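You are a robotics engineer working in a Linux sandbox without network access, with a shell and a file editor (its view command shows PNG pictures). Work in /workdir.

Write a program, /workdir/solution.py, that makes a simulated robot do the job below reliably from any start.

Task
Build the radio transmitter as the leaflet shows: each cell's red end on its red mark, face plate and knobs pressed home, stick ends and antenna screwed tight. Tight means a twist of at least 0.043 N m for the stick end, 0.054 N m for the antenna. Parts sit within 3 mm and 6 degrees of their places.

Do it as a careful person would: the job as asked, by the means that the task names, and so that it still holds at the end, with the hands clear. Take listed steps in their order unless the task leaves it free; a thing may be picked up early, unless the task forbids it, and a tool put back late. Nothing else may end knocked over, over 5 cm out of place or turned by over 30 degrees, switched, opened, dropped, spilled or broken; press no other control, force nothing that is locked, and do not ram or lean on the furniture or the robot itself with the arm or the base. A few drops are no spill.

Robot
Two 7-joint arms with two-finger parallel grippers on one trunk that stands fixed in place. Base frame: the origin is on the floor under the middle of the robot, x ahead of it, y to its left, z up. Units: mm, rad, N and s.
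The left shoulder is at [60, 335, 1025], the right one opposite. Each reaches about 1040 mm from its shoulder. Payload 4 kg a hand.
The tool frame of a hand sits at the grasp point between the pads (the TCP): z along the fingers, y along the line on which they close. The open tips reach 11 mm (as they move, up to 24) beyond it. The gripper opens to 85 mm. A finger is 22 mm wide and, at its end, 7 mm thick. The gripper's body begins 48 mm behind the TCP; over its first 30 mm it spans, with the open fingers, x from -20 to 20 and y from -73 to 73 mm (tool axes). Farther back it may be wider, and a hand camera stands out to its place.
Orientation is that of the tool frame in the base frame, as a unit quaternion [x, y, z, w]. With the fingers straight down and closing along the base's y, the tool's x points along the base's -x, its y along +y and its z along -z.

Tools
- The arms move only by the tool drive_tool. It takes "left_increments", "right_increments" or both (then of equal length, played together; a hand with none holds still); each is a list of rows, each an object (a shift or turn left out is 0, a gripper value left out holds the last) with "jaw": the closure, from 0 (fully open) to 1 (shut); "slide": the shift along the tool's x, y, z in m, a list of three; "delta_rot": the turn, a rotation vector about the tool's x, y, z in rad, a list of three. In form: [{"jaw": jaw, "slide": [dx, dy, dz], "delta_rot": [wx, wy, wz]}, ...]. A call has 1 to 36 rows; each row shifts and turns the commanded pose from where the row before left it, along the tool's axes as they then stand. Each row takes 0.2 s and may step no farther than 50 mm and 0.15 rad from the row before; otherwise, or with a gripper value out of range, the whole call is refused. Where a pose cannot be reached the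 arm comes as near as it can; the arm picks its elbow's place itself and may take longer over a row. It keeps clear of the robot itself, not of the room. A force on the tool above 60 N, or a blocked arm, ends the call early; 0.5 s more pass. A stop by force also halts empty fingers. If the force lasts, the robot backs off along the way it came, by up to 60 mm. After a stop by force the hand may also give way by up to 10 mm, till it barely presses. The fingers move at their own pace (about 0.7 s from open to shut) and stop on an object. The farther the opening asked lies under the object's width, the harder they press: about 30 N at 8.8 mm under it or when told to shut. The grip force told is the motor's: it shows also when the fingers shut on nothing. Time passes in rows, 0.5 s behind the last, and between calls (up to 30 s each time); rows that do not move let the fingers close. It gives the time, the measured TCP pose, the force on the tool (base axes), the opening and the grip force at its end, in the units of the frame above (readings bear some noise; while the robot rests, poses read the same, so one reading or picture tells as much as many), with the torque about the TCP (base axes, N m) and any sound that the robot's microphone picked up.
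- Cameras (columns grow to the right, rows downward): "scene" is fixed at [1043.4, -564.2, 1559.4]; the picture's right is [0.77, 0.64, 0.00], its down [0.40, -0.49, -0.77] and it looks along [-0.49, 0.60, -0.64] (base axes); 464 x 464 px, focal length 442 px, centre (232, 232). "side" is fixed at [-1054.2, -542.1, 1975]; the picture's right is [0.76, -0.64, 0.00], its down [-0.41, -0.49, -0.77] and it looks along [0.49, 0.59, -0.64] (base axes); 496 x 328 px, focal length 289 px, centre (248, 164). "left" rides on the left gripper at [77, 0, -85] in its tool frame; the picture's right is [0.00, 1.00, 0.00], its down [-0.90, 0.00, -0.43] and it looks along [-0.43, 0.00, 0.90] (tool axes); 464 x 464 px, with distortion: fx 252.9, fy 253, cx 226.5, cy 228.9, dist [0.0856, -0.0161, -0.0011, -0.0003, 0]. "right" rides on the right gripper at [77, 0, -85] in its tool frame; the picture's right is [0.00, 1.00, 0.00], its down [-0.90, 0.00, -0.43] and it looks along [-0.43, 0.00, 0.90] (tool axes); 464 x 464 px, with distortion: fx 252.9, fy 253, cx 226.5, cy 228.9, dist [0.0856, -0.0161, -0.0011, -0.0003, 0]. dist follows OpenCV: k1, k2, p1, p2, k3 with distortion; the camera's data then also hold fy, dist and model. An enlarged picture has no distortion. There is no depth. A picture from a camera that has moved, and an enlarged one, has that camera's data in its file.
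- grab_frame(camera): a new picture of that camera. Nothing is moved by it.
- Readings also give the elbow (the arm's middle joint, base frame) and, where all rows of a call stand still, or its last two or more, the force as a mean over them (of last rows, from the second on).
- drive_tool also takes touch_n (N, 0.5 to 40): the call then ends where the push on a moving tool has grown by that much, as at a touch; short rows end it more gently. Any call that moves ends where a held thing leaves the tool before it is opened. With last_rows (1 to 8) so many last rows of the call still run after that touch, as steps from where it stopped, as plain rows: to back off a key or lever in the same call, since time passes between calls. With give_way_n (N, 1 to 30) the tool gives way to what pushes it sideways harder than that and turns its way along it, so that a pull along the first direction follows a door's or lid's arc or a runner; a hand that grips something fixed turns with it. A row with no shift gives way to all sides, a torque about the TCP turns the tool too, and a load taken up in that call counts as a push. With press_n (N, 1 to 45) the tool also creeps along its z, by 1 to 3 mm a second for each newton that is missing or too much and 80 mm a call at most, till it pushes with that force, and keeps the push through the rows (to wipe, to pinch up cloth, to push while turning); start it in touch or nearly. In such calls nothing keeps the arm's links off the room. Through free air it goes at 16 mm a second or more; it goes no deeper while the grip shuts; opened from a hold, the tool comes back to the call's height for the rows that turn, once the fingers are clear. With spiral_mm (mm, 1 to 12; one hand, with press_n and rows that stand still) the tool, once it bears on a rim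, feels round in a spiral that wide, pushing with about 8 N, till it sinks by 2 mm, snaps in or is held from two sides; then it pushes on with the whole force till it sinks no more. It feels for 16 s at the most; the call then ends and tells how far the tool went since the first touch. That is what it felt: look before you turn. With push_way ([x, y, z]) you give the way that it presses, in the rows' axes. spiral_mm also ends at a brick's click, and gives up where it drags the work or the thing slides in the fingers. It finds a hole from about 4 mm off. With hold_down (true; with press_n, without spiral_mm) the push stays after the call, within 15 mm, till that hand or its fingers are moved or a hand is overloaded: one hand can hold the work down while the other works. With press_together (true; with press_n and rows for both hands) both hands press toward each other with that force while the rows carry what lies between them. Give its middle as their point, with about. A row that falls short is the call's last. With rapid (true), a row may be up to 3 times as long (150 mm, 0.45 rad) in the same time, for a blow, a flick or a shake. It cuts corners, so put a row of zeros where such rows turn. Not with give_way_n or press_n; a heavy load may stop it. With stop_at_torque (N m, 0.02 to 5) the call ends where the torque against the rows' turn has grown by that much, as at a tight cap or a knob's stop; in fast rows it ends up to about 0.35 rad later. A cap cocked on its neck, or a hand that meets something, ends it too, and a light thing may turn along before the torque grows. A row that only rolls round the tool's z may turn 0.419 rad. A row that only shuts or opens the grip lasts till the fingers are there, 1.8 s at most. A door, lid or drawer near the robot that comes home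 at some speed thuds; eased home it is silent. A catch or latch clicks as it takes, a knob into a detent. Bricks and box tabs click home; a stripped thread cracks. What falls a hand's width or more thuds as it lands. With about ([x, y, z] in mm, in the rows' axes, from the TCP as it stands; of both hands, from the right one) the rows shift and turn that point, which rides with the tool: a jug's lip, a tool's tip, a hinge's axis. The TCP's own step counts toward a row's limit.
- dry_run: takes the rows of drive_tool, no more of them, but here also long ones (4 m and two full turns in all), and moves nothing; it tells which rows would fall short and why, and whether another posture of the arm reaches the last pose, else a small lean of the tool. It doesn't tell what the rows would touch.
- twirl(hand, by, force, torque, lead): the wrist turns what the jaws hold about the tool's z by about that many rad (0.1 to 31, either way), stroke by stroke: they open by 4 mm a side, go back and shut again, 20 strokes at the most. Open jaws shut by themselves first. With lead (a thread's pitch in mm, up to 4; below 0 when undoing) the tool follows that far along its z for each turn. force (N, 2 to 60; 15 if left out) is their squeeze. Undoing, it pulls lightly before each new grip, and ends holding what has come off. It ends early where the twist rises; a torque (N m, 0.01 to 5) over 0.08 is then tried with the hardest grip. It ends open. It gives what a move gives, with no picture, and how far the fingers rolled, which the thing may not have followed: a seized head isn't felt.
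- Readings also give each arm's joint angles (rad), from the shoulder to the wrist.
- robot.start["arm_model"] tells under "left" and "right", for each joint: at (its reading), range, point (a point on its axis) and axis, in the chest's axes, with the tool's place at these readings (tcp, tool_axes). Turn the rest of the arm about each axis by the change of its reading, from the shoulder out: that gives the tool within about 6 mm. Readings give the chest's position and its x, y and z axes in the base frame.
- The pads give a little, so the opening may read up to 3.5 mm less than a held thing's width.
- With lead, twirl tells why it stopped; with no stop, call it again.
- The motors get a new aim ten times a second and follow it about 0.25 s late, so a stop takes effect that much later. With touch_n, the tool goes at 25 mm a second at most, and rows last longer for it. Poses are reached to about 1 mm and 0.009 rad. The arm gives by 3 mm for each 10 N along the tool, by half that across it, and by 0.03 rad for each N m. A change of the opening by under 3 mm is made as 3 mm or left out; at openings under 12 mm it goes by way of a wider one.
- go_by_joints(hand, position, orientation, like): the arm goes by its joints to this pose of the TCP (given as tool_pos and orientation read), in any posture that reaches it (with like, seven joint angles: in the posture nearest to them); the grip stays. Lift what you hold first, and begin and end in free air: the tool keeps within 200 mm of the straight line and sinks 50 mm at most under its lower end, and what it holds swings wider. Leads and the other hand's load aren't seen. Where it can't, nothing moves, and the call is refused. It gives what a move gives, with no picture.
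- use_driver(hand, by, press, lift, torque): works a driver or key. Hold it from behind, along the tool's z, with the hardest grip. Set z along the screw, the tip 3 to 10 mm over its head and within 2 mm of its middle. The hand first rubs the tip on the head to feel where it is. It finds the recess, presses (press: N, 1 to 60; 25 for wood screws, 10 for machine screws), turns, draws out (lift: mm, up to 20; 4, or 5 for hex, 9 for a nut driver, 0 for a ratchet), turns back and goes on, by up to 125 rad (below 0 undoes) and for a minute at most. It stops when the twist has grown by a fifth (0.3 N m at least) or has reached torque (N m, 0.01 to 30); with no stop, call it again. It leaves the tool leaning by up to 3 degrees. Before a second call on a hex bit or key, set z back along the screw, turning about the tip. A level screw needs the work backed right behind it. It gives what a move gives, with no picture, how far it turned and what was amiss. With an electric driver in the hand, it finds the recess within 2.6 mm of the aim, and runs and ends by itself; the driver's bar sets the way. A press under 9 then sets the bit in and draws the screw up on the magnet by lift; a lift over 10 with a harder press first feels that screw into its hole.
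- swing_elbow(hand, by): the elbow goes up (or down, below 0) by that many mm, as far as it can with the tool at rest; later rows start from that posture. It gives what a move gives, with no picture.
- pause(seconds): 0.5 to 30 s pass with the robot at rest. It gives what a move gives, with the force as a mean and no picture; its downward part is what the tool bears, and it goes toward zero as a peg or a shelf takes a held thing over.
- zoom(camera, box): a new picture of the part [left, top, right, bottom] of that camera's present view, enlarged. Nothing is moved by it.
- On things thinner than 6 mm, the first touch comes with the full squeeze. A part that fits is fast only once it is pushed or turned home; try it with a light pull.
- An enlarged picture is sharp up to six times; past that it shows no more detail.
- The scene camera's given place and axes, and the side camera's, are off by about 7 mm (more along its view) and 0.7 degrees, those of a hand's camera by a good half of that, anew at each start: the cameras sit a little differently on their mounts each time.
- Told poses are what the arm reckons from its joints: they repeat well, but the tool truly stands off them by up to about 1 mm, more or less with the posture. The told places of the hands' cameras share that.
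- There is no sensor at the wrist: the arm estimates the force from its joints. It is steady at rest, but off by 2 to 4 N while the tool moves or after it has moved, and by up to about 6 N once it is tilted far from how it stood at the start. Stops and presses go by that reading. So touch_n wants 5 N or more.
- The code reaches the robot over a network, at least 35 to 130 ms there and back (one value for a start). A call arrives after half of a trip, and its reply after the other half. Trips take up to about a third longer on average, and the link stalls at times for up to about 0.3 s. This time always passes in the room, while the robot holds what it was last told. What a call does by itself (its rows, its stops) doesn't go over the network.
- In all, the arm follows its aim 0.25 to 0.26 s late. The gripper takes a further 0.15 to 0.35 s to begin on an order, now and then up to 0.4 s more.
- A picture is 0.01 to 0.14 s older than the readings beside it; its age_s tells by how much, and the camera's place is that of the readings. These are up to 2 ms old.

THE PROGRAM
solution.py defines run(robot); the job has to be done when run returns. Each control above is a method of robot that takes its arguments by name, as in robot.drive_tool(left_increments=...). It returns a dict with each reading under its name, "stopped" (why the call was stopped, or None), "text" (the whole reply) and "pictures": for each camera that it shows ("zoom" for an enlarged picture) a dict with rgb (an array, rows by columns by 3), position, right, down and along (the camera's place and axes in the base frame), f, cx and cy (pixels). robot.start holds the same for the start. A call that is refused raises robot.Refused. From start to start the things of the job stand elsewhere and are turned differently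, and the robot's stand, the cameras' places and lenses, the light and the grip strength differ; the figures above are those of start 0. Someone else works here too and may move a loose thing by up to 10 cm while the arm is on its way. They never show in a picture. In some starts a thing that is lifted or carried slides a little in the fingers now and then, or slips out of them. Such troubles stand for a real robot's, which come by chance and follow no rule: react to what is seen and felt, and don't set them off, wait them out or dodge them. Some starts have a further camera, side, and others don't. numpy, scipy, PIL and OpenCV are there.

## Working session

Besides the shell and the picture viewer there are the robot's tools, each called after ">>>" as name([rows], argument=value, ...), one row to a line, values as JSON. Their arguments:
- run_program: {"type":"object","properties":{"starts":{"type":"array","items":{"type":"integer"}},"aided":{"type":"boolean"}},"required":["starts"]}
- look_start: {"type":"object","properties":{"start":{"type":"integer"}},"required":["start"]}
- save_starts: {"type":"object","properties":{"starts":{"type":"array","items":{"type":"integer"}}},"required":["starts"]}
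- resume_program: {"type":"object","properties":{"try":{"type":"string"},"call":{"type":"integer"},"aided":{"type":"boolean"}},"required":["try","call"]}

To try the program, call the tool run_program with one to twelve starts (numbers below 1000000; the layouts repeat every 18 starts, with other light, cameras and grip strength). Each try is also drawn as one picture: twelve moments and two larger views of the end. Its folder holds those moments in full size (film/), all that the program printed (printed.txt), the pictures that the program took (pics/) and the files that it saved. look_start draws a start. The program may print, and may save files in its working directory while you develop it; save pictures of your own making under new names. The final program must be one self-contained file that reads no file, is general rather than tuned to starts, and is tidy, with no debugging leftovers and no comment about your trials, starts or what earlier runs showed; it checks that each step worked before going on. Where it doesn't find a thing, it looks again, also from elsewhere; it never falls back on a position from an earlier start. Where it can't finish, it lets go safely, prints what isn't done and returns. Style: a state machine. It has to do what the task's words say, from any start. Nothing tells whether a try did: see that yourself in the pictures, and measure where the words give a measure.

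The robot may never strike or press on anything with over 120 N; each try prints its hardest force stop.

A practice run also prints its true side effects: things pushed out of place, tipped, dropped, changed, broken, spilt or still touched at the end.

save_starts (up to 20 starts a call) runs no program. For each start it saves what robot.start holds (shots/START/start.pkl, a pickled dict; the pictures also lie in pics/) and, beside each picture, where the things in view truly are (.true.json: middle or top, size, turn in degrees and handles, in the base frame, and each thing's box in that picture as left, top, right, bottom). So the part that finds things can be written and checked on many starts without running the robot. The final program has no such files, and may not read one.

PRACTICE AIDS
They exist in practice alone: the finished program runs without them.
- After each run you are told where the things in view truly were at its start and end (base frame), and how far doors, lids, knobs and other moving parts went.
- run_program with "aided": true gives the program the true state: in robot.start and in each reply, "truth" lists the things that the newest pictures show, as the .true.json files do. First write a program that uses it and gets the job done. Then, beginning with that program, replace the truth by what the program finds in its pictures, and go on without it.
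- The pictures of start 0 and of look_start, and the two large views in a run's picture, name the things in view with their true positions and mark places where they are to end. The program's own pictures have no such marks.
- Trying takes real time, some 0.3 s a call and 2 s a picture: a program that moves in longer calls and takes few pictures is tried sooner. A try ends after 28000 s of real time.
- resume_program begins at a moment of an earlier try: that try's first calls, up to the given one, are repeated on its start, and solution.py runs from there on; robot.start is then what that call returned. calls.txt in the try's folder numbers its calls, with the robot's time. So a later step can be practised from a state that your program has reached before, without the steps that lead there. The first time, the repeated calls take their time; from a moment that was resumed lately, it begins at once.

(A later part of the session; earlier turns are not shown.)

```bash
cd /workdir && cat src/a_base.py src/b_view.py
```

```text
"""Builds the radio transmitter with a two-armed robot.

The hand cameras are first calibrated on the fingers and on the case. Then, for each step of the
leaflet, the part is found by fitting its outline to pictures, taken (by way of a stop on the board
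if it has to be turned over), located again in the fingers, set in by feel, pressed or screwed home,
and checked. The class Job at the end is the state machine that does this.

Lengths are in mm. A pose is a 4x4 matrix. The frame of a part has its origin in the middle of the
face that is lowest once it is fitted (a cell: its minus end), with z pointing into the part.
"""
from dataclasses import dataclass
from enum import Enum, auto
from functools import cache
from itertools import product
from operator import itemgetter

import cv2
import numpy as np
from numpy.linalg import inv, norm
from scipy.ndimage import gaussian_filter1d, map_coordinates
from scipy.spatial import ConvexHull
from scipy.spatial.transform import Rotation

X, Y, Z = np.eye(3)


class Setback(Exception):
    """A step did not go as planned and has to be taken up again."""


# ---------------------------------------------------------------- geometry

def frame(rotation, position):
    pose = np.eye(4)
    pose[:3, :3], pose[:3, 3] = rotation, position
    return pose


def shift(*offset):
    return frame(np.eye(3), np.ravel(offset))


def spin(axis, degrees):
    return frame(cv2.Rodrigues(np.radians(degrees) * np.asarray(axis, float))[0], 0)


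def nudge(vector):
    """The pose of a shift (mm) followed by a rotation vector (degrees)."""
    return frame(spin(vector[3:], 1)[:3, :3], vector[:3])


def about(point, motion):
    """The motion, made about this point in place of the origin."""
    return shift(point) @ motion @ shift(-np.asarray(point, float))


def moved(pose, points):
    """Where these points of a frame are, for one pose of it or many."""
    return points @ np.swapaxes(pose[..., :3, :3], -1, -2) + pose[..., None, :3, 3]


def at(pose, point):
    """Where this one point of a frame is, for one pose of it or many."""
    return pose[..., :3, :3] @ np.asarray(point, float) + pose[..., :3, 3]


def unit(vector):
    return vector / np.maximum(norm(vector, axis=-1, keepdims=True), 1e-9)


def turn_of(pose):
    """The pose's rotation vector (rad)."""
    return Rotation.from_matrix(pose[:3, :3]).as_rotvec()


def angle_between(a, b):
    """The angle between directions (degrees)."""
    return np.degrees(np.arccos(np.clip((unit(a) * unit(b)).sum(-1), -1, 1)))


def swing(a, b):
    """The shortest rotation that takes the direction a to b."""
    axis = np.cross(a, b)
    return spin(unit(axis if norm(axis) > 1e-6 else np.cross(a, [0.6, 0.8, 0.01])), angle_between(a, b))


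def blend(a, b, share):
    """The pose at this share of the way from a to b."""
    step = inv(a) @ b
    return a @ nudge(share * np.r_[step[:3, 3], np.degrees(turn_of(step))])


def line(a, b, stride=40.0, turn=0.13):
    """Poses from a (left out) to b, at most a stride and a turn (rad) apart."""
    step = inv(a) @ b
    count = int(np.ceil(max(norm(step[:3, 3]) / stride, norm(turn_of(step)) / turn, 1)))
    return [blend(a, b, (i + 1) / count) for i in range(count)]


def wrapped(angle):
    return (angle + np.pi) % (2 * np.pi) - np.pi


def corners(x, y, z):
    """The points with every combination of these coordinates."""
    return np.array(list(product(x, y, z)), float)


def block(x, y, z, spacing):
    """Points on the skin of a box that is given by its three ranges."""
    points = corners(*(np.linspace(low, high, int(np.ceil(abs(high - low) / spacing)) + 1) for low, high in (x, y, z)))
    return points[np.isclose(points[:, :, None], [x, y, z]).any((1, 2))]


def filling(solid, inset):
    """Points, about 3 mm apart, that lie at least so deep inside a convex solid."""
    faces = ConvexHull(solid).equations
    points = corners(*(np.linspace(low + inset, high - inset, int((high - low) / 3) + 1)
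                       for low, high in zip(solid.min(0), solid.max(0))))
    return points[(points @ faces[:, :3].T + faces[:, 3]).max(1) < 0.1 - inset]


def oblong(half_x, half_y, z, centre=(0, 0)):
    """The corners of a level oblong."""
    return np.c_[centre + np.array([[1, 1], [-1, 1], [-1, -1], [1, -1]]) * [half_x, half_y], np.full(4, z)]


def ring(radius, z, count=24, centre=(0, 0)):
    """Points on a level circle."""
    angles = np.arange(count) * 2 * np.pi / count
    return np.c_[centre[0] + radius * np.cos(angles), centre[1] + radius * np.sin(angles), np.full(count, z)]


def lathe(*profile):
    """Points on a round solid that is given by pairs of radius and height."""
    return np.vstack([ring(radius, z, 36) for radius, z in profile])


# ---------------------------------------------------------------- pictures

PIXELS = 464
VIEW_SLACK = 0.35  # how far the told places of two pictures may disagree
WOOD = np.array([1.265, 1.0, 0.72])  # the colour that the pictures of the board are balanced to
# weights of red, green and blue; an edge of the shade 'either' may rise or fall
SHADES = {'pale': (0, 0, 1), 'cool': (-1, 0.75, 0), 'dark': (-1, 0, 0), 'dim': (0, 0, -1), 'either': (0.6, 0.4, 0)}
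# hue and its tolerance (degrees), least saturation
COLOURS = {'red': (-2, 17, 0.36), 'orange': (17, 8, 0.5), 'yellow': (47, 13, 0.6), 'green': (125, 40, 0.25),
           'teal': (183, 32, 0.2), 'blue': (227, 25, 0.33)}


def camera_pose(picture):
    u, _, vt = np.linalg.svd(np.c_[picture['right'], picture['down'], picture['along']])
    return frame(u @ vt, picture['position'])


def ramp(values, middle, half):
    """Rises from 0 to 1 within so much to either side of the middle."""
    return np.clip(0.5 + (values - middle) / (2 * half), 0, 1)


def likeness(rgb, name):
    """How much each pixel looks like this shade or colour."""
    if name in SHADES:
        return rgb @ np.float32(SHADES[name])
    hue, saturation, value = cv2.split(cv2.cvtColor(rgb.astype(np.float32), cv2.COLOR_RGB2HSV))
    if name == 'black':
        return ramp(-value, -0.5, 0.15)
    if name == 'white':
        return ramp(value, 1.25, 0.45) * ramp(-saturation, -0.26, 0.08)
    middle, spread, least = COLOURS[name]
    vivid = ramp(value * saturation, 0.28, 0.22) if name == 'green' else 1  # the case's floor is a dull green
    return vivid * ramp(value, 0.2, 0.08) * ramp(saturation, least, 0.12) \
        * ramp(-abs((hue - middle + 180) % 360 - 180), -spread, 0.4 * spread)


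class View:
    """A picture of a hand's camera."""

    def __init__(self, arm, picture):
        self.arm, self.width = arm, arm.width
        self.tool = shift(arm.offset) @ camera_pose(picture) @ inv(arm.told_mount)
        self.rgb = picture['rgb'].astype(np.float32)
        self.f, self.centre = picture['f'], np.array([picture['cx'], picture['cy']]) - 0.5
        self.maps, self.hands = {}, {}

    @property
    def camera(self):
        return self.tool @ self.arm.mount

    def pixels(self, local):
        """The pixels of points in the camera's frame."""
        return self.f * local[..., :2] / np.maximum(local[..., 2:], 1) + self.centre

    def project(self, points):
        """The pixels of points in the base frame."""
        return self.pixels(moved(inv(self.camera), points))

    def ground(self, pixel, height):
        """The point at this height that the pixel shows."""
        ray, eye = self.camera[:3, :3] @ np.r_[(pixel - self.centre) / self.f, 1], self.camera[:3, 3]
        return eye + ray * (height - eye[2]) / ray[2]

    def map(self, name):
        """The likeness of each pixel to this shade or colour."""
        if name not in self.maps:
            self.maps[name] = likeness(cv2.GaussianBlur(self.rgb, (0, 0), 0.7) * self.arm.balance, name)
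        return self.maps[name]

    def read(self, image, pixels):
        return map_coordinates(image, [pixels[..., 1], pixels[..., 0]], order=1, cval=np.nan)

    def colours(self, points):
        return np.stack([self.read(self.rgb[..., i], self.project(points)) for i in range(3)], -1)

    def stencil(self, solids, margin=0):
        """The pixels that these convex solids (in the camera's frame) cover."""
        mask = np.zeros((PIXELS, PIXELS), np.uint8)
        for solid in solids:
            hull = cv2.convexHull(np.clip(self.pixels(solid) * 8, -3e4, 3e4).astype(np.int32))
            cv2.fillConvexPoly(mask, hull, 1, shift=3)
        return cv2.dilate(mask, np.ones((2 * margin + 1,) * 2, np.uint8)).astype(np.float32)

    def hand(self, held=False):
        """The pixels that the hand hides; of a held thing, the fingers' inner faces hide nothing."""
        if held not in self.hands:
            tip, half = tip_length(self.width) - 3.5, self.width / 2
            solids = [corners((10 if held else -11, 11), (half, half + 7), (tip - 35, tip)),
                      corners((-8, 8), (half + 7, half + 13), (tip - 40, tip - 8)),
                      corners((-18, 18), (half + 1, half + 16), (-70, tip - 44))]
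            solids += [solid * [1, -1, 1] for solid in solids] + [corners((-36, 36), (-45, 45), (-95, -64))]
            self.hands[held] = self.stencil([moved(inv(self.arm.mount), solid) for solid in solids], 2)
        return self.hands[held]

    def shows(self, local, held=False):
        """Whether these points (in the camera's frame) are in the picture and not behind the hand."""
        return self.read(self.hand(held), self.pixels(local)) < 0.5

    def edges(self, name, pixels, normals, reach):
        """Where the map drops most along each normal, and whether that is a clear edge."""
        steps = np.arange(-int(reach) - 4, int(reach) + 5)
        across = pixels[:, None] + steps[:, None] * normals[:, None]
        looks = ('either', 'pale') if name == 'either' else (name,)
        profiles = [self.read(self.map(look), across) for look in looks]
        drops = np.nan_to_num(-gaussian_filter1d(profiles, 1.0, axis=2, order=1))
        drops = norm(drops, axis=0) if name == 'either' else drops[0]
        peaks = (drops[:, 1:-1] >= drops[:, :-2]) & (drops[:, 1:-1] >= drops[:, 2:]) & (abs(steps[1:-1]) <= reach)
        scores = peaks * drops[:, 1:-1] * np.exp(-(steps[1:-1] / reach) ** 2)
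        best, rows = scores.argmax(1) + 1, np.arange(len(pixels))
        before, peak, after = (drops[rows, best + i] for i in (-1, 0, 1))
        offsets = steps[best] + 0.5 * (before - after) / np.minimum(before - 2 * peak + after, -1e-6)
        clear = (scores.max(1) > 0) & (peak > (0.015 if name in SHADES else 0.06))
        return pixels + offsets[:, None] * normals, clear


# ---------------------------------------------------------------- fitting models to pictures

score_of, support_of = itemgetter(0), itemgetter(1)  # of what a search gives, and of what a fit gives


@dataclass
class Outline:
    """A convex solid, or a flat patch that faces one way, and the map that is high inside of it."""
    points: np.ndarray
    look: str
    facing: np.ndarray = None
    keep: object = lambda points: np.ones(len(points), bool)  # which of its points make an edge
    rough: float = 0.2                                        # how far the true edge may stray from it


def places_along(loop, count):
    """Evenly spaced places along a closed loop: the side that each lies on, and how far along it."""
    arc = np.r_[0, np.cumsum(norm(np.roll(loop, -1, 0) - loop, axis=1))]
    places = np.interp((np.arange(count) + 0.5) * arc[-1] / count, arc, np.arange(len(arc)))
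    return places.astype(int), places[:, None] % 1


def hides(solid, other, eye):
    """Whether a solid hides an outline that is stacked with it along z; solids of one look merge."""
    low, high, level = solid.points[:, 2].min(), solid.points[:, 2].max(), other.points[:, 2].mean()
    return level < low < eye[2] or eye[2] < high < level or (other.facing is None and other.look == solid.look)


def trace(view, outlines, to_camera, shows):
    """Points along the outlines where the view shows them, their outward normals, and how many there are in all."""
    eye, traces, total = inv(to_camera)[:3, 3], [], 0
    masks = [None if o.facing is not None or len(outlines) == 1 else view.stencil([moved(to_camera, o.points)], 1)
             for o in outlines]
    for outline in outlines:
        if outline.facing is not None and unit(eye - outline.points.mean(0)) @ outline.facing < 0.3:
            continue
        pixels = view.pixels(moved(to_camera, outline.points))
        order = cv2.convexHull(pixels.astype(np.float32), returnPoints=False)[:, 0]
        sides, shares = places_along(pixels[order], int(np.clip(np.ptp(pixels, axis=0).sum() / 3, 16, 80)))
        first, second = order[sides], np.roll(order, -1)[sides]
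        points = outline.points[first] * (1 - shares) + outline.points[second] * shares
        normals = unit(pixels[second] - pixels[first]) @ [[0, -1], [1, 0]]
        pixels = view.pixels(moved(to_camera, points))
        shown = shows(view, moved(to_camera, points)) & outline.keep(points)
        for solid, mask in zip(outlines, masks):
            if mask is not None and solid is not outline and hides(solid, outline, eye):
                shown &= view.read(mask, pixels) < 0.5
        if shown.any():
            traces.append((outline, points[shown], pixels[shown], normals[shown]))
        total += len(points) * (outline.facing is None)
    return traces, total


def align(sights, spread, reaches, least=0):
    """Finds the parameters that lay the outlines on the pictures' edges.

    A sight is a view, its outlines, a function from the parameters to their pose before the camera,
    and a test of what is in sight. The parameters are expected within their spread of zero.
    Gives the parameters, and the share of the outlines in sight that lies on an edge; what is
    missing from the least share that ought to be in sight counts against that.
    """
    x, spread = np.zeros(len(spread)), np.maximum(spread, 1e-4)
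    for reach in reaches:
        found, due = [], 0
        for view, outlines, place, shows in sights:
            traces, total = trace(view, outlines, place(x), shows)
            due += least * total
            if not traces:
                continue
            points, normals = (np.vstack([t[i] for t in traces]) for i in (1, 3))
            scale = view.f / max(moved(place(x), points)[:, 2].mean(), 30)
            edges = [(*view.edges(outline.look, pixels, ways, max(reach * scale, 2)),
                      np.full(len(pixels), max(outline.rough, 0.4 / scale))) for outline, _, pixels, ways in traces]
            found.append((view, place, points, normals / scale, *map(np.concatenate, zip(*edges))))
        if sum(len(f[2]) for f in found) < 12:
            return x, 0.0

        def misses(y):
            return np.concatenate([((view.pixels(moved(place(y), points)) - edges) * normals).sum(1)
                                   for view, place, points, normals, edges, _, _ in found])

        clear, noise = (np.concatenate([f[i] for f in found]) for i in (5, 6))
        miss = misses(x)
        slopes = np.stack([(misses(x + 0.01 * e) - miss) / 0.01 for e in np.eye(len(x))], 1)
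        step = np.zeros(len(x))
        for _ in range(5):
            weights = 0.25 * clear / noise ** 2 / (1 + ((miss + slopes @ step) / np.maximum(reach / 4, noise)) ** 2)
            step = -np.linalg.solve(slopes.T * weights @ slopes + np.diag(spread ** -2.0),
                                    slopes.T * weights @ miss + x / spread ** 2)
        x = x + step
    return x, np.sum(clear & (abs(miss + slopes @ step) < 2.5 * noise)) / max(len(clear), due)


def fit(views, outlines, pose, spread, reaches=(3, 2, 1, 0.7), axes=np.eye(4), shows=View.shows, least=0):
    """The pose near the given one that the views show, and how well it fits (0 to 1).

    The spread is that of the shifts along and the turns (degrees) about the axes, at the model's middle.
    """
    pivot = frame(axes[:3, :3], at(pose, np.vstack([o.points for o in outlines]).mean(0)))
    rest = inv(pivot) @ pose

    def placer(i, base):
        return lambda x: shift(*x[6 + 2 * i:8 + 2 * i], 0) @ base @ nudge(x[:6]) @ rest

    sights = [(view, outlines, placer(i, inv(view.camera) @ pivot), shows) for i, view in enumerate(views)]
    x, support = align(sights, [*spread] + [VIEW_SLACK * (len(views) > 1)] * 2 * len(views), reaches, least)
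    return pivot @ nudge(x[:6]) @ rest, support


def refit(view, outlines, pose, spread, shows):
    """Like fit, but while that is poor it is begun again from places round the pose."""
    best = fit([view], outlines, pose, spread, shows=shows)
    if support_of(best) < 0.85:
        for offset in ring(min(1.5 * spread[0], 4), 0, 6):
            other = fit([view], outlines, shift(offset) @ pose, spread, shows=shows)
            if support_of(other) > support_of(best) + 0.05:
                best = other
    return best


def agreement(view, patches, to_camera, blur):
    """For many poses of flat patches before the camera: how well each follows the picture's edges."""
    scores = np.zeros(len(to_camera))
    blur = max(blur * view.f / np.median(to_camera[:, 2, 3]), 1)
    for patch in patches:
        slope = np.dstack(np.gradient(cv2.GaussianBlur(view.map(patch.look), (0, 0), blur))[::-1]) * blur
        slope = np.pad(slope / (norm(slope, axis=2, keepdims=True) + 0.03), ((1, 1), (1, 1), (0, 0)))
        sides, shares = places_along(patch.points, 16)
        alongs = (np.roll(patch.points, -1, 0) - patch.points)[sides]
        points = patch.points[sides] + shares * alongs
        for point, along in zip(points[patch.keep(points)], alongs[patch.keep(points)]):
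            here, ahead = view.pixels(at(to_camera, point)), view.pixels(at(to_camera, point + unit(along)))
            column, row = np.clip(here + 1.5, 0, PIXELS + 1).astype(int).T
            score = (slope[row, column] * (unit(ahead - here) @ [[0, -1], [1, 0]])).sum(1)
            scores += abs(score) if patch.look == 'either' else score
    return scores


def scatter(pose, xs, ys, zs, turns):
    """The pose, shifted along the base's axes and turned about the vertical in every combination."""
    poses = np.repeat([about(pose[:3, 3], spin(Z, turn)) @ pose for turn in turns], len(xs) * len(ys) * len(zs), 0)
    poses[:, :3, 3] += np.tile(corners(xs, ys, zs), (len(turns), 1))
    return poses


def search(view, patches, base):
    """Where in the whole view pale and dark patches stand, level and on this height: a score and a pose."""
    def band(image):
        return cv2.GaussianBlur(image, (0, 0), 1) - cv2.GaussianBlur(image, (0, 0), 3)

    height = patches[0].points[0, 2]
    ticks = np.arange(-400, 401, 2.0)
    ground = view.ground(view.centre, base + height) + np.dstack(np.meshgrid(ticks, ticks, 0))
    pixels = view.project(ground)
    image = np.tanh(band(np.nan_to_num(view.read(view.map('pale'), pixels), nan=0.6)) / 0.04)
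    image = np.float32(image * (view.read(view.hand(), pixels) < 0.5))
    best = (-np.inf, None)
    for yaw in range(0, 360, 4):
        template = np.full((121, 121), patches[0].look == 'dark', np.float32)
        for patch in patches:
            cells = (moved(spin(Z, yaw), patch.points)[:, :2] / 2 + 60) * 8
            cv2.fillConvexPoly(template, cells.astype(np.int32), float(patch.look == 'pale'), shift=3)
        template = band(template)
        scores = cv2.matchTemplate(image, template / abs(template).sum(), cv2.TM_CCORR)
        _, score, _, (column, row) = cv2.minMaxLoc(scores)
        if score > best[0]:
            best = (score, shift(ground[row + 60, column + 60] - height * Z) @ spin(Z, yaw))
    return best
```

```bash
cd /workdir && cat src/c_product.py src/d_arm.py
```

```text
# ---------------------------------------------------------------- the product

UPRIGHT, LYING, FLIPPED = np.eye(4), spin(Y, 90), spin(Y, 180)
ROUND = 24  # the count of turns that stands for a round thing


@dataclass(eq=False)
class Kind:
    """A kind of part: how it looks, how it may be held, and how it is fitted."""
    name: str
    colours: tuple                   # those of its first solids
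    solids: list                     # convex point sets
    outlines: list
    widths: tuple                    # along x, y, z; 0 where it is not to be gripped
    holds: tuple                     # heights of the points that the pads may close on, the best first
    turns: int                       # how many turns about z give the same thing
    entry: float                     # how far it sinks into its seat before it is fastened
    rests: tuple = (UPRIGHT, LYING)  # the ways in which it rests on a level top
    twins: tuple = ()                # turns that leave its silhouette about the same
    mark: Outline = None             # what tells the twins apart
    depths: tuple = (7, 4, 1.5)      # how far the finger tips may pass the point, the best first
    fastening: str = 'set'           # or 'press', or 'screw'
    drop: float = 0.0                # how far over its seat it may be let go
    thread: tuple = (0, 0)           # turns to go, pitch
    flutes: tuple = None             # count, radius, lowest and highest z
    body: np.ndarray = None          # the part that may be gripped, if it is not the whole

    def __post_init__(self):
        self.points = np.vstack(self.solids)
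        self.body = self.points if self.body is None else self.body
        self.middle = (self.points.min(0) + self.points.max(0)) / 2
        self.size = np.ptp(self.points, axis=0).max()
        self.spare = self.thread[0] * self.thread[1]  # the thread's length
        self.cores = [filling(solid, 2) for solid in self.solids]
        self.core = np.vstack(self.cores)
        self.skin = np.vstack([block(*zip(solid.min(0), solid.max(0)), 12) for solid in self.solids])


@dataclass(eq=False)
class Thing:
    """A part, where it was last seen or left."""
    kind: Kind
    pose: np.ndarray
    fitted: bool = False

    @property
    def middle(self):
        return at(self.pose, self.kind.middle)

    @property
    def solids(self):
        return [moved(self.pose, solid) for solid in self.kind.solids]


def bevelled(box, bevel):
    return np.vstack([box - bevel * np.sign(box - box.mean(0)) * (1 - axis) for axis in (X, Y, Z)])


def make_module(name, colour, half, height, face, long_axis):
    body = corners((-half[0], half[0]), (-half[1], half[1]), (0, height))
    mark = Outline(oblong(*face, height), 'pale' if colour == 'yellow' else 'either', Z)
    return Kind(name, (colour,), [body], [Outline(bevelled(body, 1.1), colour), mark],
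                widths=(2 * half[0], 2 * half[1], height), holds=(height - 4, height / 2, 4), turns=2, entry=10,
                rests=(UPRIGHT, spin(long_axis, 90), swing(long_axis, Z)),
                twins=tuple(spin(long_axis, turn) for turn in (90, 180, 270)), mark=mark, drop=4.5)


def make_knob(name, colour, look, core, radius, height):
    outlines = [Outline(lathe((radius, 0), (radius, height)), look, rough=0.35),
                Outline(ring(radius, height, 36), 'either', Z, rough=0.35),
                Outline(ring(radius, 0, 36), 'either', -Z, rough=0.35)]
    return Kind(name, (colour,), [lathe((core, 0), (core, height))], outlines,
                widths=(0, 2 * core, height), holds=(11, 5), turns=ROUND, entry=10,
                twins=(FLIPPED,), mark=Outline(ring(3.2, 0), 'either', -Z), fastening='press', drop=3)


def make_gimbal():
    dome = lathe(*[(16.3 * np.cos(angle), 27.5 + 10.7 * np.sin(angle)) for angle in np.linspace(-0.23, 1.4, 10)])
    body, stud = corners((-20.9, 20.9), (-20.9, 20.9), (0, 25)), lathe((3.9, 38), (2.3, 52))
    outlines = [Outline(bevelled(body, 1.7), 'either', keep=lambda p: p[:, 2] < 23, rough=0.3),
                Outline(oblong(20.85, 20.85, 24.2), 'either', Z),
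                Outline(dome, 'dark'),
                Outline(ring(3.85, 42.3), 'pale', Z),
                Outline(lathe((2.3, 43), (2.3, 51)), 'either', keep=lambda p: p[:, 2] > 46, rough=0.35)]
    return Kind('stick gimbal', ('black', 'white'), [dome, body, stud], outlines,
                widths=(0, 42, 0), holds=(20, 12), turns=4, entry=10, drop=4.5, body=body)


def make_cell():
    green, red = lathe((8.9, 0), (8.9, 53)), lathe((8.9, 53), (8.9, 63.6))
    outlines = [Outline(green, 'green', keep=lambda p: p[:, 2] < 52, rough=0.55),
                Outline(red, 'red', keep=lambda p: p[:, 2] > 54, rough=0.55)]
    return Kind('cell', ('green', 'red'), [green, red], outlines,
                widths=(0, 18, 65), holds=(32.5,), turns=ROUND, entry=11,
                rests=(LYING,), twins=(FLIPPED,), depths=(3, 2, 1), drop=7)


def make_plate():
    sheet, handle = corners((-90, 90), (-85, 85), (0, 4.5)), corners((-8.3, 15.7), (-7, 7), (4.5, 21.5))
    outlines = [Outline(oblong(90, 85, 4.5), 'either', Z), Outline(oblong(15, 29, 4.5, (-65, 5)), 'dark', Z),
                Outline(oblong(10.6, 24.15, 4.9, (-65, 5)), 'pale', Z)]
    outlines += [Outline(ring(24.1, 4.9, 48, (30.05, y)), 'dark', Z) for y in (-47, 47)]
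    return Kind('face plate', (), [sheet, handle], outlines,
                widths=(0, 14, 0), holds=(16,), turns=1, entry=15, rests=(UPRIGHT,), fastening='press', body=handle)


def make_stick_end():
    core, cap = lathe((6.3, 0), (6.3, 21)), lathe((7.3, 20.9), (7.3, 23.9), (6.5, 24.8))
    outlines = [Outline(lathe((6.9, 0), (6.9, 20.9)), 'red'), Outline(cap, 'red')]
    return Kind('stick end', ('red',), [core, cap], outlines,
                widths=(0, 14.5, 25), holds=(20, 12, 5), turns=ROUND, entry=6,
                rests=(UPRIGHT, spin(Y, 87)), twins=(FLIPPED,), mark=Outline(ring(2.9, 0), 'either', -Z),
                fastening='screw', thread=(6, 0.8), flutes=(20, 6.7, 3, 17))


def make_antenna():
    rod, base = lathe((6.65, 12.5), (6.65, 42), (4.9, 85), (3, 88)), lathe((7, 0), (7, 12))
    outlines = [Outline(base, 'dim', keep=lambda p: p[:, 2] < 11), Outline(rod, 'dark')]
    return Kind('antenna', ('black',), [rod, base], outlines,
                widths=(0, 14, 0), holds=(30, 44), turns=ROUND, entry=8, twins=(FLIPPED,),
                fastening='screw', thread=(3, 1.0), flutes=(18, 6.8, 2, 10), body=lathe((7, 0), (7, 64)))


RADIO = make_module('radio module', 'yellow', half=(20, 11), height=21, face=(14, 8), long_axis=X)
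DISPLAY = make_module('display module', 'blue', half=(12.9, 26.9), height=26, face=(10.55, 24.1), long_axis=Y)
MENU_KNOB = make_knob('menu knob', 'orange', look='orange', core=13.3, radius=14.2, height=15.7)
TRIM_KNOB = make_knob('trim knob', 'teal', look='cool', core=8, radius=8.7, height=16.7)
GIMBAL, CELL, PLATE, STICK_END, ANTENNA = make_gimbal(), make_cell(), make_plate(), make_stick_end(), make_antenna()

# The frame of the case has its origin in the middle of its underside. It has pockets (centre and
# half sizes) for the radio module, the gimbals and the display module, bays for the cells, posts
# for the knobs, and a stud for the antenna.
POCKETS = [((29.4, 0), 20.6, 11.6), ((30.2, 47), 21.6, 21.6), ((30.2, -47), 21.6, 21.6), ((-65.1, 5), 13.6, 27.6)]
BAYS = [(-21, 40), (-21, -40)]
POSTS = [(-64, -62.1), (73, 62.1), (73, -62.1)]
AERIAL = (74, 0)
FRAMES = [Outline(oblong(x + rim, y + rim, 14, centre), look, Z)
          for centre, x, y in POCKETS for rim, look in ((3.1, 'pale'), (0, 'dark'))]
CASE = [Outline(corners((-90.1, 90.1), (-85.1, 85.1), (0, 32)), 'dark', keep=lambda p: p[:, 2] > 31.7)] \
    + FRAMES + [Outline(ring(7, 30.6, 24, centre), 'pale', Z) for centre in POSTS]


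def fence(half_x, half_y, thickness, top, centre=(0, 0)):
    """The tops of four walls round an oblong."""
    x, y, half = half_x + thickness / 2, half_y + thickness / 2, thickness / 2
    return [oblong(half, y + half, top, np.add(centre, (side * x, 0))) for side in (-1, 1)] \
        + [oblong(x + half, half, top, np.add(centre, (0, side * y))) for side in (-1, 1)]


# The tops of all that stands up from the case, and from the board with its nest and its racks.
CASE_TOPS = [oblong(90, 85, 4), *fence(86, 81, 4, 32), ring(5, 36, 12, AERIAL), ring(3, 47, 12, AERIAL)] \
    + [top for centre, x, y in POCKETS for top in fence(x, y, 3, 14, centre)] \
    + [top for centre in BAYS for top in (oblong(10, 34, 10, centre), *fence(9.6, 33.5, 3, 20.5, centre))] \
    + [ring(radius, z, 12, centre) for centre in POSTS for radius, z in ((7, 31), (3, 47))]
BOARD, TABLE = oblong(145, 300, 0, (-20, 0)), -12
BOARD_TOPS = [BOARD, *fence(92, 87, 8, 12)] \
    + [oblong(20, 2, 4, (-115, y + side)) for y in (-199, -261) for side in (-11.7, 11.7)] \
    + [oblong(85, 4, 10.5, (25, 205 + side)) for side in (-30, 30)]


def leaflet(red_ends):
    """The seats in the leaflet's order, as kinds and poses in the case."""
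    radio, *gimbals, display = (shift(*centre, 4) for centre, _, _ in POCKETS)
    cells = [shift(*bay, 19) @ spin(Z, 90 * end) @ LYING @ shift(0, 0, -32.5) for bay, end in zip(BAYS, red_ends)]
    return [(RADIO, radio), *((GIMBAL, pose) for pose in gimbals), *((CELL, pose) for pose in cells),
            (DISPLAY, display), (PLATE, shift(0, 0, 32)), *((STICK_END, pose @ shift(0, 0, 42)) for pose in gimbals),
            *((kind, shift(*post, 37)) for kind, post in zip((MENU_KNOB, TRIM_KNOB, TRIM_KNOB), POSTS)),
            (ANTENNA, shift(*AERIAL, 36))]


# ---------------------------------------------------------------- the arms

SWIVEL = np.radians(25)  # how far the arms hold their elbows outward
GIVE = 0.67  # how far a pressing tool is commanded beyond its place, for each newton


def tip_length(width):
    """How far the finger tips stand beyond the TCP at this opening."""
    return np.sqrt(57.5 ** 2 - (width / 2 - 5.7) ** 2) - 32.7


def finger_points(width):
    """Points on both fingers at this opening, in the tool's frame."""
    tip, half = tip_length(width), width / 2
    one = np.vstack([block((-11, 11), (half, half + 7), (tip - 4, tip), 4.5),
                     block((-11, 11), (half, half + 7), (tip - 24, tip - 11), 7.5),
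                     block((-8, 8), (half + 8, half + 12.5), (tip - 31, tip - 9), 5.5)])
    return np.vstack([one, one * [1, -1, 1]])


def hand_points(width):
    """Points on the knuckles, the gripper's body, the camera and the wrist."""
    tip, half = tip_length(width), width / 2
    knuckle = block((-16, 16), (half + 10, half + 30), (tip - 55, tip - 36), 10)
    return np.vstack([knuckle, knuckle * [1, -1, 1], block((-18, 18), (-70, 70), (-70, -50), 15),
                      block((-54, -36), (-14, 14), (-120, -76), 20), block((66, 98), (-13, 13), (-105, -77), 17),
                      block((40, 86), (-44, 44), (-150, -122), 25), ring(38, -90, 12), ring(45, -180, 12)])


class Chain:
    """Closed-form inverse kinematics of an arm with a ball shoulder and a ball wrist."""

    def __init__(self, model, chest):
        points, axes = np.array(model['point'], float), np.array(model['axis'], float)
        tool = np.array(model['tool_axes'], float).T
        self.shoulder = np.r_[points[0, :2], points[1, 2]] + chest
        self.upper, self.fore = norm(points[3] - points[1]), norm(points[5] - points[3])
        self.hand = norm(model['tcp'] - points[5])
        for i in range(6, -1, -1):
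            back = spin(axes[i], -np.degrees(model['at'][i]))[:3, :3]
            axes[i + 1:], tool = axes[i + 1:] @ back.T, back @ tool
        self.signs = np.round([axes[i, 1 if i % 2 else 2] for i in range(7)])
        self.tool = np.round(tool)

    @staticmethod
    def euler(m):
        return (np.arctan2(m[..., 1, 2], m[..., 0, 2]), np.arccos(np.clip(m[..., 2, 2], -1, 1)),
                np.arctan2(m[..., 2, 1], -m[..., 2, 0]))

    def posture(self, poses):
        """The joint angles at these poses, and the distance from the shoulder to the wrist."""
        way = poses[..., :3, 3] - self.hand * poses[..., :3, 2] - self.shoulder
        span, way = norm(way, axis=-1, keepdims=True), unit(way)
        up = unit(Z - way * way[..., 2:])
        bend = up * np.cos(SWIVEL) + np.sign(self.shoulder[1]) * np.cross(up, way) * np.sin(SWIVEL)
        reach = np.clip(span, 150, self.upper + self.fore - 0.1)
        along = (self.upper ** 2 - self.fore ** 2 + reach ** 2) / (2 * reach)
        elbow = along * way + np.sqrt(self.upper ** 2 - along ** 2) * bend
        upper, fore, hinge = unit(elbow), unit(reach * way - elbow), np.cross(bend, way)
        q1, q2, q3 = self.euler(np.stack([np.cross(hinge, upper), hinge, upper], -1))
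        q5, q6, q7 = self.euler(np.stack([np.cross(hinge, fore), hinge, fore], -2) @ poses[..., :3, :3] @ self.tool.T)
        flip = abs(q5) > 2.1
        q5, q6, q7 = wrapped(q5 + np.pi * flip), np.where(flip, -q6, q6), wrapped(q7 + np.pi * flip)
        q4 = np.radians(angle_between(upper, fore))
        return np.stack([q1, q2, q3, q4, q5, q6, q7], -1) * self.signs, span[..., 0]

    def strain(self, poses):
        """How awkward these poses are; infinite where they should not be used."""
        joints, span = self.posture(poses)
        q5, q6, q7 = np.moveaxis(abs(joints[..., 4:]), -1, 0)
        spare = self.upper + self.fore - span
        excess = np.stack([(60 - spare) / 45, (400 - span) / 80, (q5 - 1.3) / 0.7, (0.6 - q6) / 0.4,
                           (q6 - 1.6) / 0.3, (q7 - 2.3) / 0.55])
        return np.where(excess.max(0) > 1, np.inf, (np.maximum(excess, 0) ** 2).sum(0))

    def track(self, joints, poses):
        """The wrist's three joints, followed without a break from these angles through the poses."""
        wrists = [joints[4:]]
        for wrist in self.posture(np.array(poses))[0][:, 4:]:
            steps = wrapped(np.array([wrist, wrist * [1, -1, 1] + [np.pi, 0, np.pi]]) - wrists[-1])
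            wrists.append(wrists[-1] + steps[abs(steps).sum(1).argmin()])
        return np.array(wrists)


class Arm:
    """One arm with its hand and camera; pose is where the tool is, aim where it is commanded to be."""

    def __init__(self, robot, side):
        self.robot, self.side = robot, side
        self.chain = Chain(robot.start['arm_model'][side], robot.start['chest position'])
        self.heard = ''
        self.offset = np.zeros(3)  # added to the told positions, so that both arms agree
        self.read(robot.start)
        self.aim = self.pose
        self.told_mount = inv(self.pose) @ camera_pose(robot.start['pictures'][side])
        self.mount, self.balance = self.told_mount, np.full(3, 1 / 130, np.float32)
        self.outward = np.sign(self.chain.shoulder[1])
        self.rest = shift(self.chain.shoulder + [390, 50 * self.outward, -25]) @ spin(Z, 150 * self.outward) @ FLIPPED

    def read(self, reply):
        rotation = Rotation.from_quat(reply[self.side + '_orientation']).as_matrix()
        self.pose = frame(rotation, reply[self.side + '_tool_pos'] + self.offset)
        self.joints = np.array(reply[self.side + '_joint angles'])
        self.width, self.squeeze = reply[self.side + '_width'], reply[self.side + '_grasp_force']
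        self.heard += ' '.join(text for text in reply['text'].split('\n') if text.startswith('heard'))

    def correct(self, offset):
        """Adds this offset to all positions that the arm tells."""
        self.offset = self.offset + offset
        self.pose, self.aim = shift(offset) @ self.pose, shift(offset) @ self.aim

    def follow(self, steps, **options):
        """Plays poses and openings (numbers) in turn; tells whether a touch or a search ended it."""
        for first in range(0, len(steps), 36):
            rows = []
            for step in steps[first:first + 36]:
                if np.ndim(step):
                    change, self.aim = inv(self.aim) @ step, step
                    rows.append({'slide': (change[:3, 3] / 1000).tolist(), 'delta_rot': turn_of(change).tolist()})
                else:
                    rows.append({'jaw': float(np.clip(1 - step / 85, 0, 1))})
            try:
                reply = self.robot.drive_tool(**{self.side + '_increments': rows}, **options)
            except self.robot.Refused as refusal:
                self.aim = self.pose
                raise Setback(f'a move was refused: {refusal}')
            self.read(reply)
            short = 'out of reach' in reply['text']
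            felt = 'touch_n' in options or 'press_n' in options
            self.aim = blend(self.aim, self.pose, 1 if short or reply['stopped'] or 'press_n' in options else 0.4)
            if short or (reply['stopped'] and not felt):
                raise Setback(f"the {self.side} arm {reply['stopped'] or 'fell short'}")
            if reply['stopped']:
                return True
        return False

    def go(self, goal, stride=40.0, **options):
        """Goes straight to the goal; tells whether a touch ended that."""
        return self.follow(line(self.aim, goal, stride), **options)

    def feel_to(self, goal):
        """Goes gently to a goal that ought to be free, and backs off if something is in the way."""
        if self.go(goal, 15, touch_n=12):
            self.go(shift(0, 0, 30) @ self.aim)
            raise Setback(f'something is in the way of the {self.side} hand')

    def settle(self, goal):
        """Goes to the goal, and again while the tool stands beside it."""
        for _ in range(3):
            self.feel_to(goal)
            if norm((self.pose - goal)[:2, 3]) < 0.5:
                return

    def grip(self, width):
        self.follow([width])

    def release(self, width):
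        """Opens to this width, and farther if the fingers still bear on something between them."""
        self.grip(width)
        if self.squeeze > 5 and self.width > width - 1:
            self.grip(self.width + 5)

    def press(self, force, steps=None, **options):
        """Pushes straight down with this force, at rest or through the given poses, and lets up again."""
        way = (-Z @ self.aim[:3, :3]).tolist()
        self.follow(steps or [self.aim] * 5, press_n=force, push_way=way, **options)
        try:
            self.jump(self.pose, self.joints)
        except Setback:
            self.aim = shift(0, 0, -GIVE * force) @ self.pose

    def press_home(self):
        """Pushes firmly, and harder if no snap has been heard."""
        self.press(27)
        if 'snap' not in self.heard:
            self.press(35)

    def holds(self, width):
        return abs(self.width + 1 - width) < 3.5

    def jump(self, goal, joints=None):
        """Goes by the joints, into this posture or else the one that the plans count on."""
        joints = self.chain.posture(goal)[0] if joints is None else joints
        try:
            reply = self.robot.go_by_joints(
                hand=self.side, position=(goal[:3, 3] - self.offset).tolist(), like=joints.tolist(),
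                orientation=Rotation.from_matrix(goal[:3, :3]).as_quat().tolist())
        except self.robot.Refused as refusal:
            raise Setback(f'a move was refused: {refusal}')
        self.read(reply)
        self.aim = self.pose if reply['stopped'] else goal
        if reply['stopped']:
            raise Setback(f"the {self.side} arm {reply['stopped']}")

    def strain(self, poses):
        """How awkward these poses are, with the other arm at rest; infinite where they should not be used."""
        across = -self.outward * poses[..., 1, 3]
        return self.chain.strain(poses) + np.where(across > 190, np.inf, np.maximum(across, 0) / 200)

    def drawn_in(self, pose):
        """The pose, brought toward the shoulder if the arm would be stretched too far."""
        excess = self.chain.posture(pose)[1] - (self.chain.upper + self.chain.fore - 12)
        return shift(1.1 * max(excess, 0) * unit((self.chain.shoulder - pose[:3, 3]) * [1, 1, 0])) @ pose

    def in_posture(self):
        """Whether the wrist is bent and turned about as the plans count on."""
        return abs(self.joints - self.chain.posture(self.pose)[0])[4:].max() < 2

    def glide(self, start, goal, beyond):
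        """A straight path from which the wrist comes to its planned posture beyond the goal, or None."""
        lean = swing(start[:3, 2], goal[:3, 2])
        roll = np.degrees(turn_of(inv(lean @ start) @ goal)[2])
        tilt, distance = turn_of(lean), norm(goal[:3, 3] - start[:3, 3])
        for turn in (roll, roll - 360 * np.sign(roll)):
            count = int(max(distance / 40, (norm(tilt) + abs(np.radians(turn))) / 0.13)) + 1
            path = [frame((spin(tilt, np.degrees(t)) @ start @ spin(Z, turn * t))[:3, :3],
                          (1 - t) * start[:3, 3] + t * goal[:3, 3]) for t in np.arange(1, count + 1) / count]
            wrists = self.chain.track(self.joints, path + line(goal, beyond))
            if (abs(wrists).max(0) < [2.6, 1.98, 2.97]).all() and abs(np.diff(wrists, axis=0)).max() < 0.8 \
                    and abs(wrists[-1] - self.chain.posture(beyond)[0][4:]).max() < 0.1:
                return path
        return None

    def fly(self, goal):
        """Goes through free air to the goal; by the joints if the wrist can't get there in a straight line."""
        path = self.glide(self.aim, goal, goal)
        if path:
            self.follow(path)
        else:
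            self.jump(goal)

    def picture(self, point=None, size=None):
        """An undistorted picture of the whole view, or of a square of this size round the point."""
        box = [0, 0, PIXELS, PIXELS]
        if point is not None:
            lens = self.robot.start['pictures'][self.side]
            local = at(inv(self.pose @ self.mount), point)
            ray, (k1, k2) = local[:2] / local[2], lens.get('dist', (0, 0))[:2]
            ray = ray * np.polyval([k2, k1, 1], min(ray @ ray, 2))
            half = np.clip(lens['f'] * size / local[2] / 2, PIXELS / 12 + 1, PIXELS / 2)
            middle = np.clip(lens['f'] * ray + [lens['cx'], lens['cy']], half, PIXELS - half)
            box = np.r_[middle - half, middle + half].astype(int).tolist()
        return View(self, self.robot.zoom(camera=self.side, box=box)['pictures']['zoom'])

    def viewpoints(self, point, direction, distance):
        """The tool poses, one for each roll, at which the camera sees the point along this direction."""
        camera = shift(point - distance * unit(direction)) @ swing(Z, unit(direction))
        return np.array([camera @ spin(Z, roll) @ spin(X, -8) @ inv(self.mount) for roll in range(0, 360, 15)])
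```

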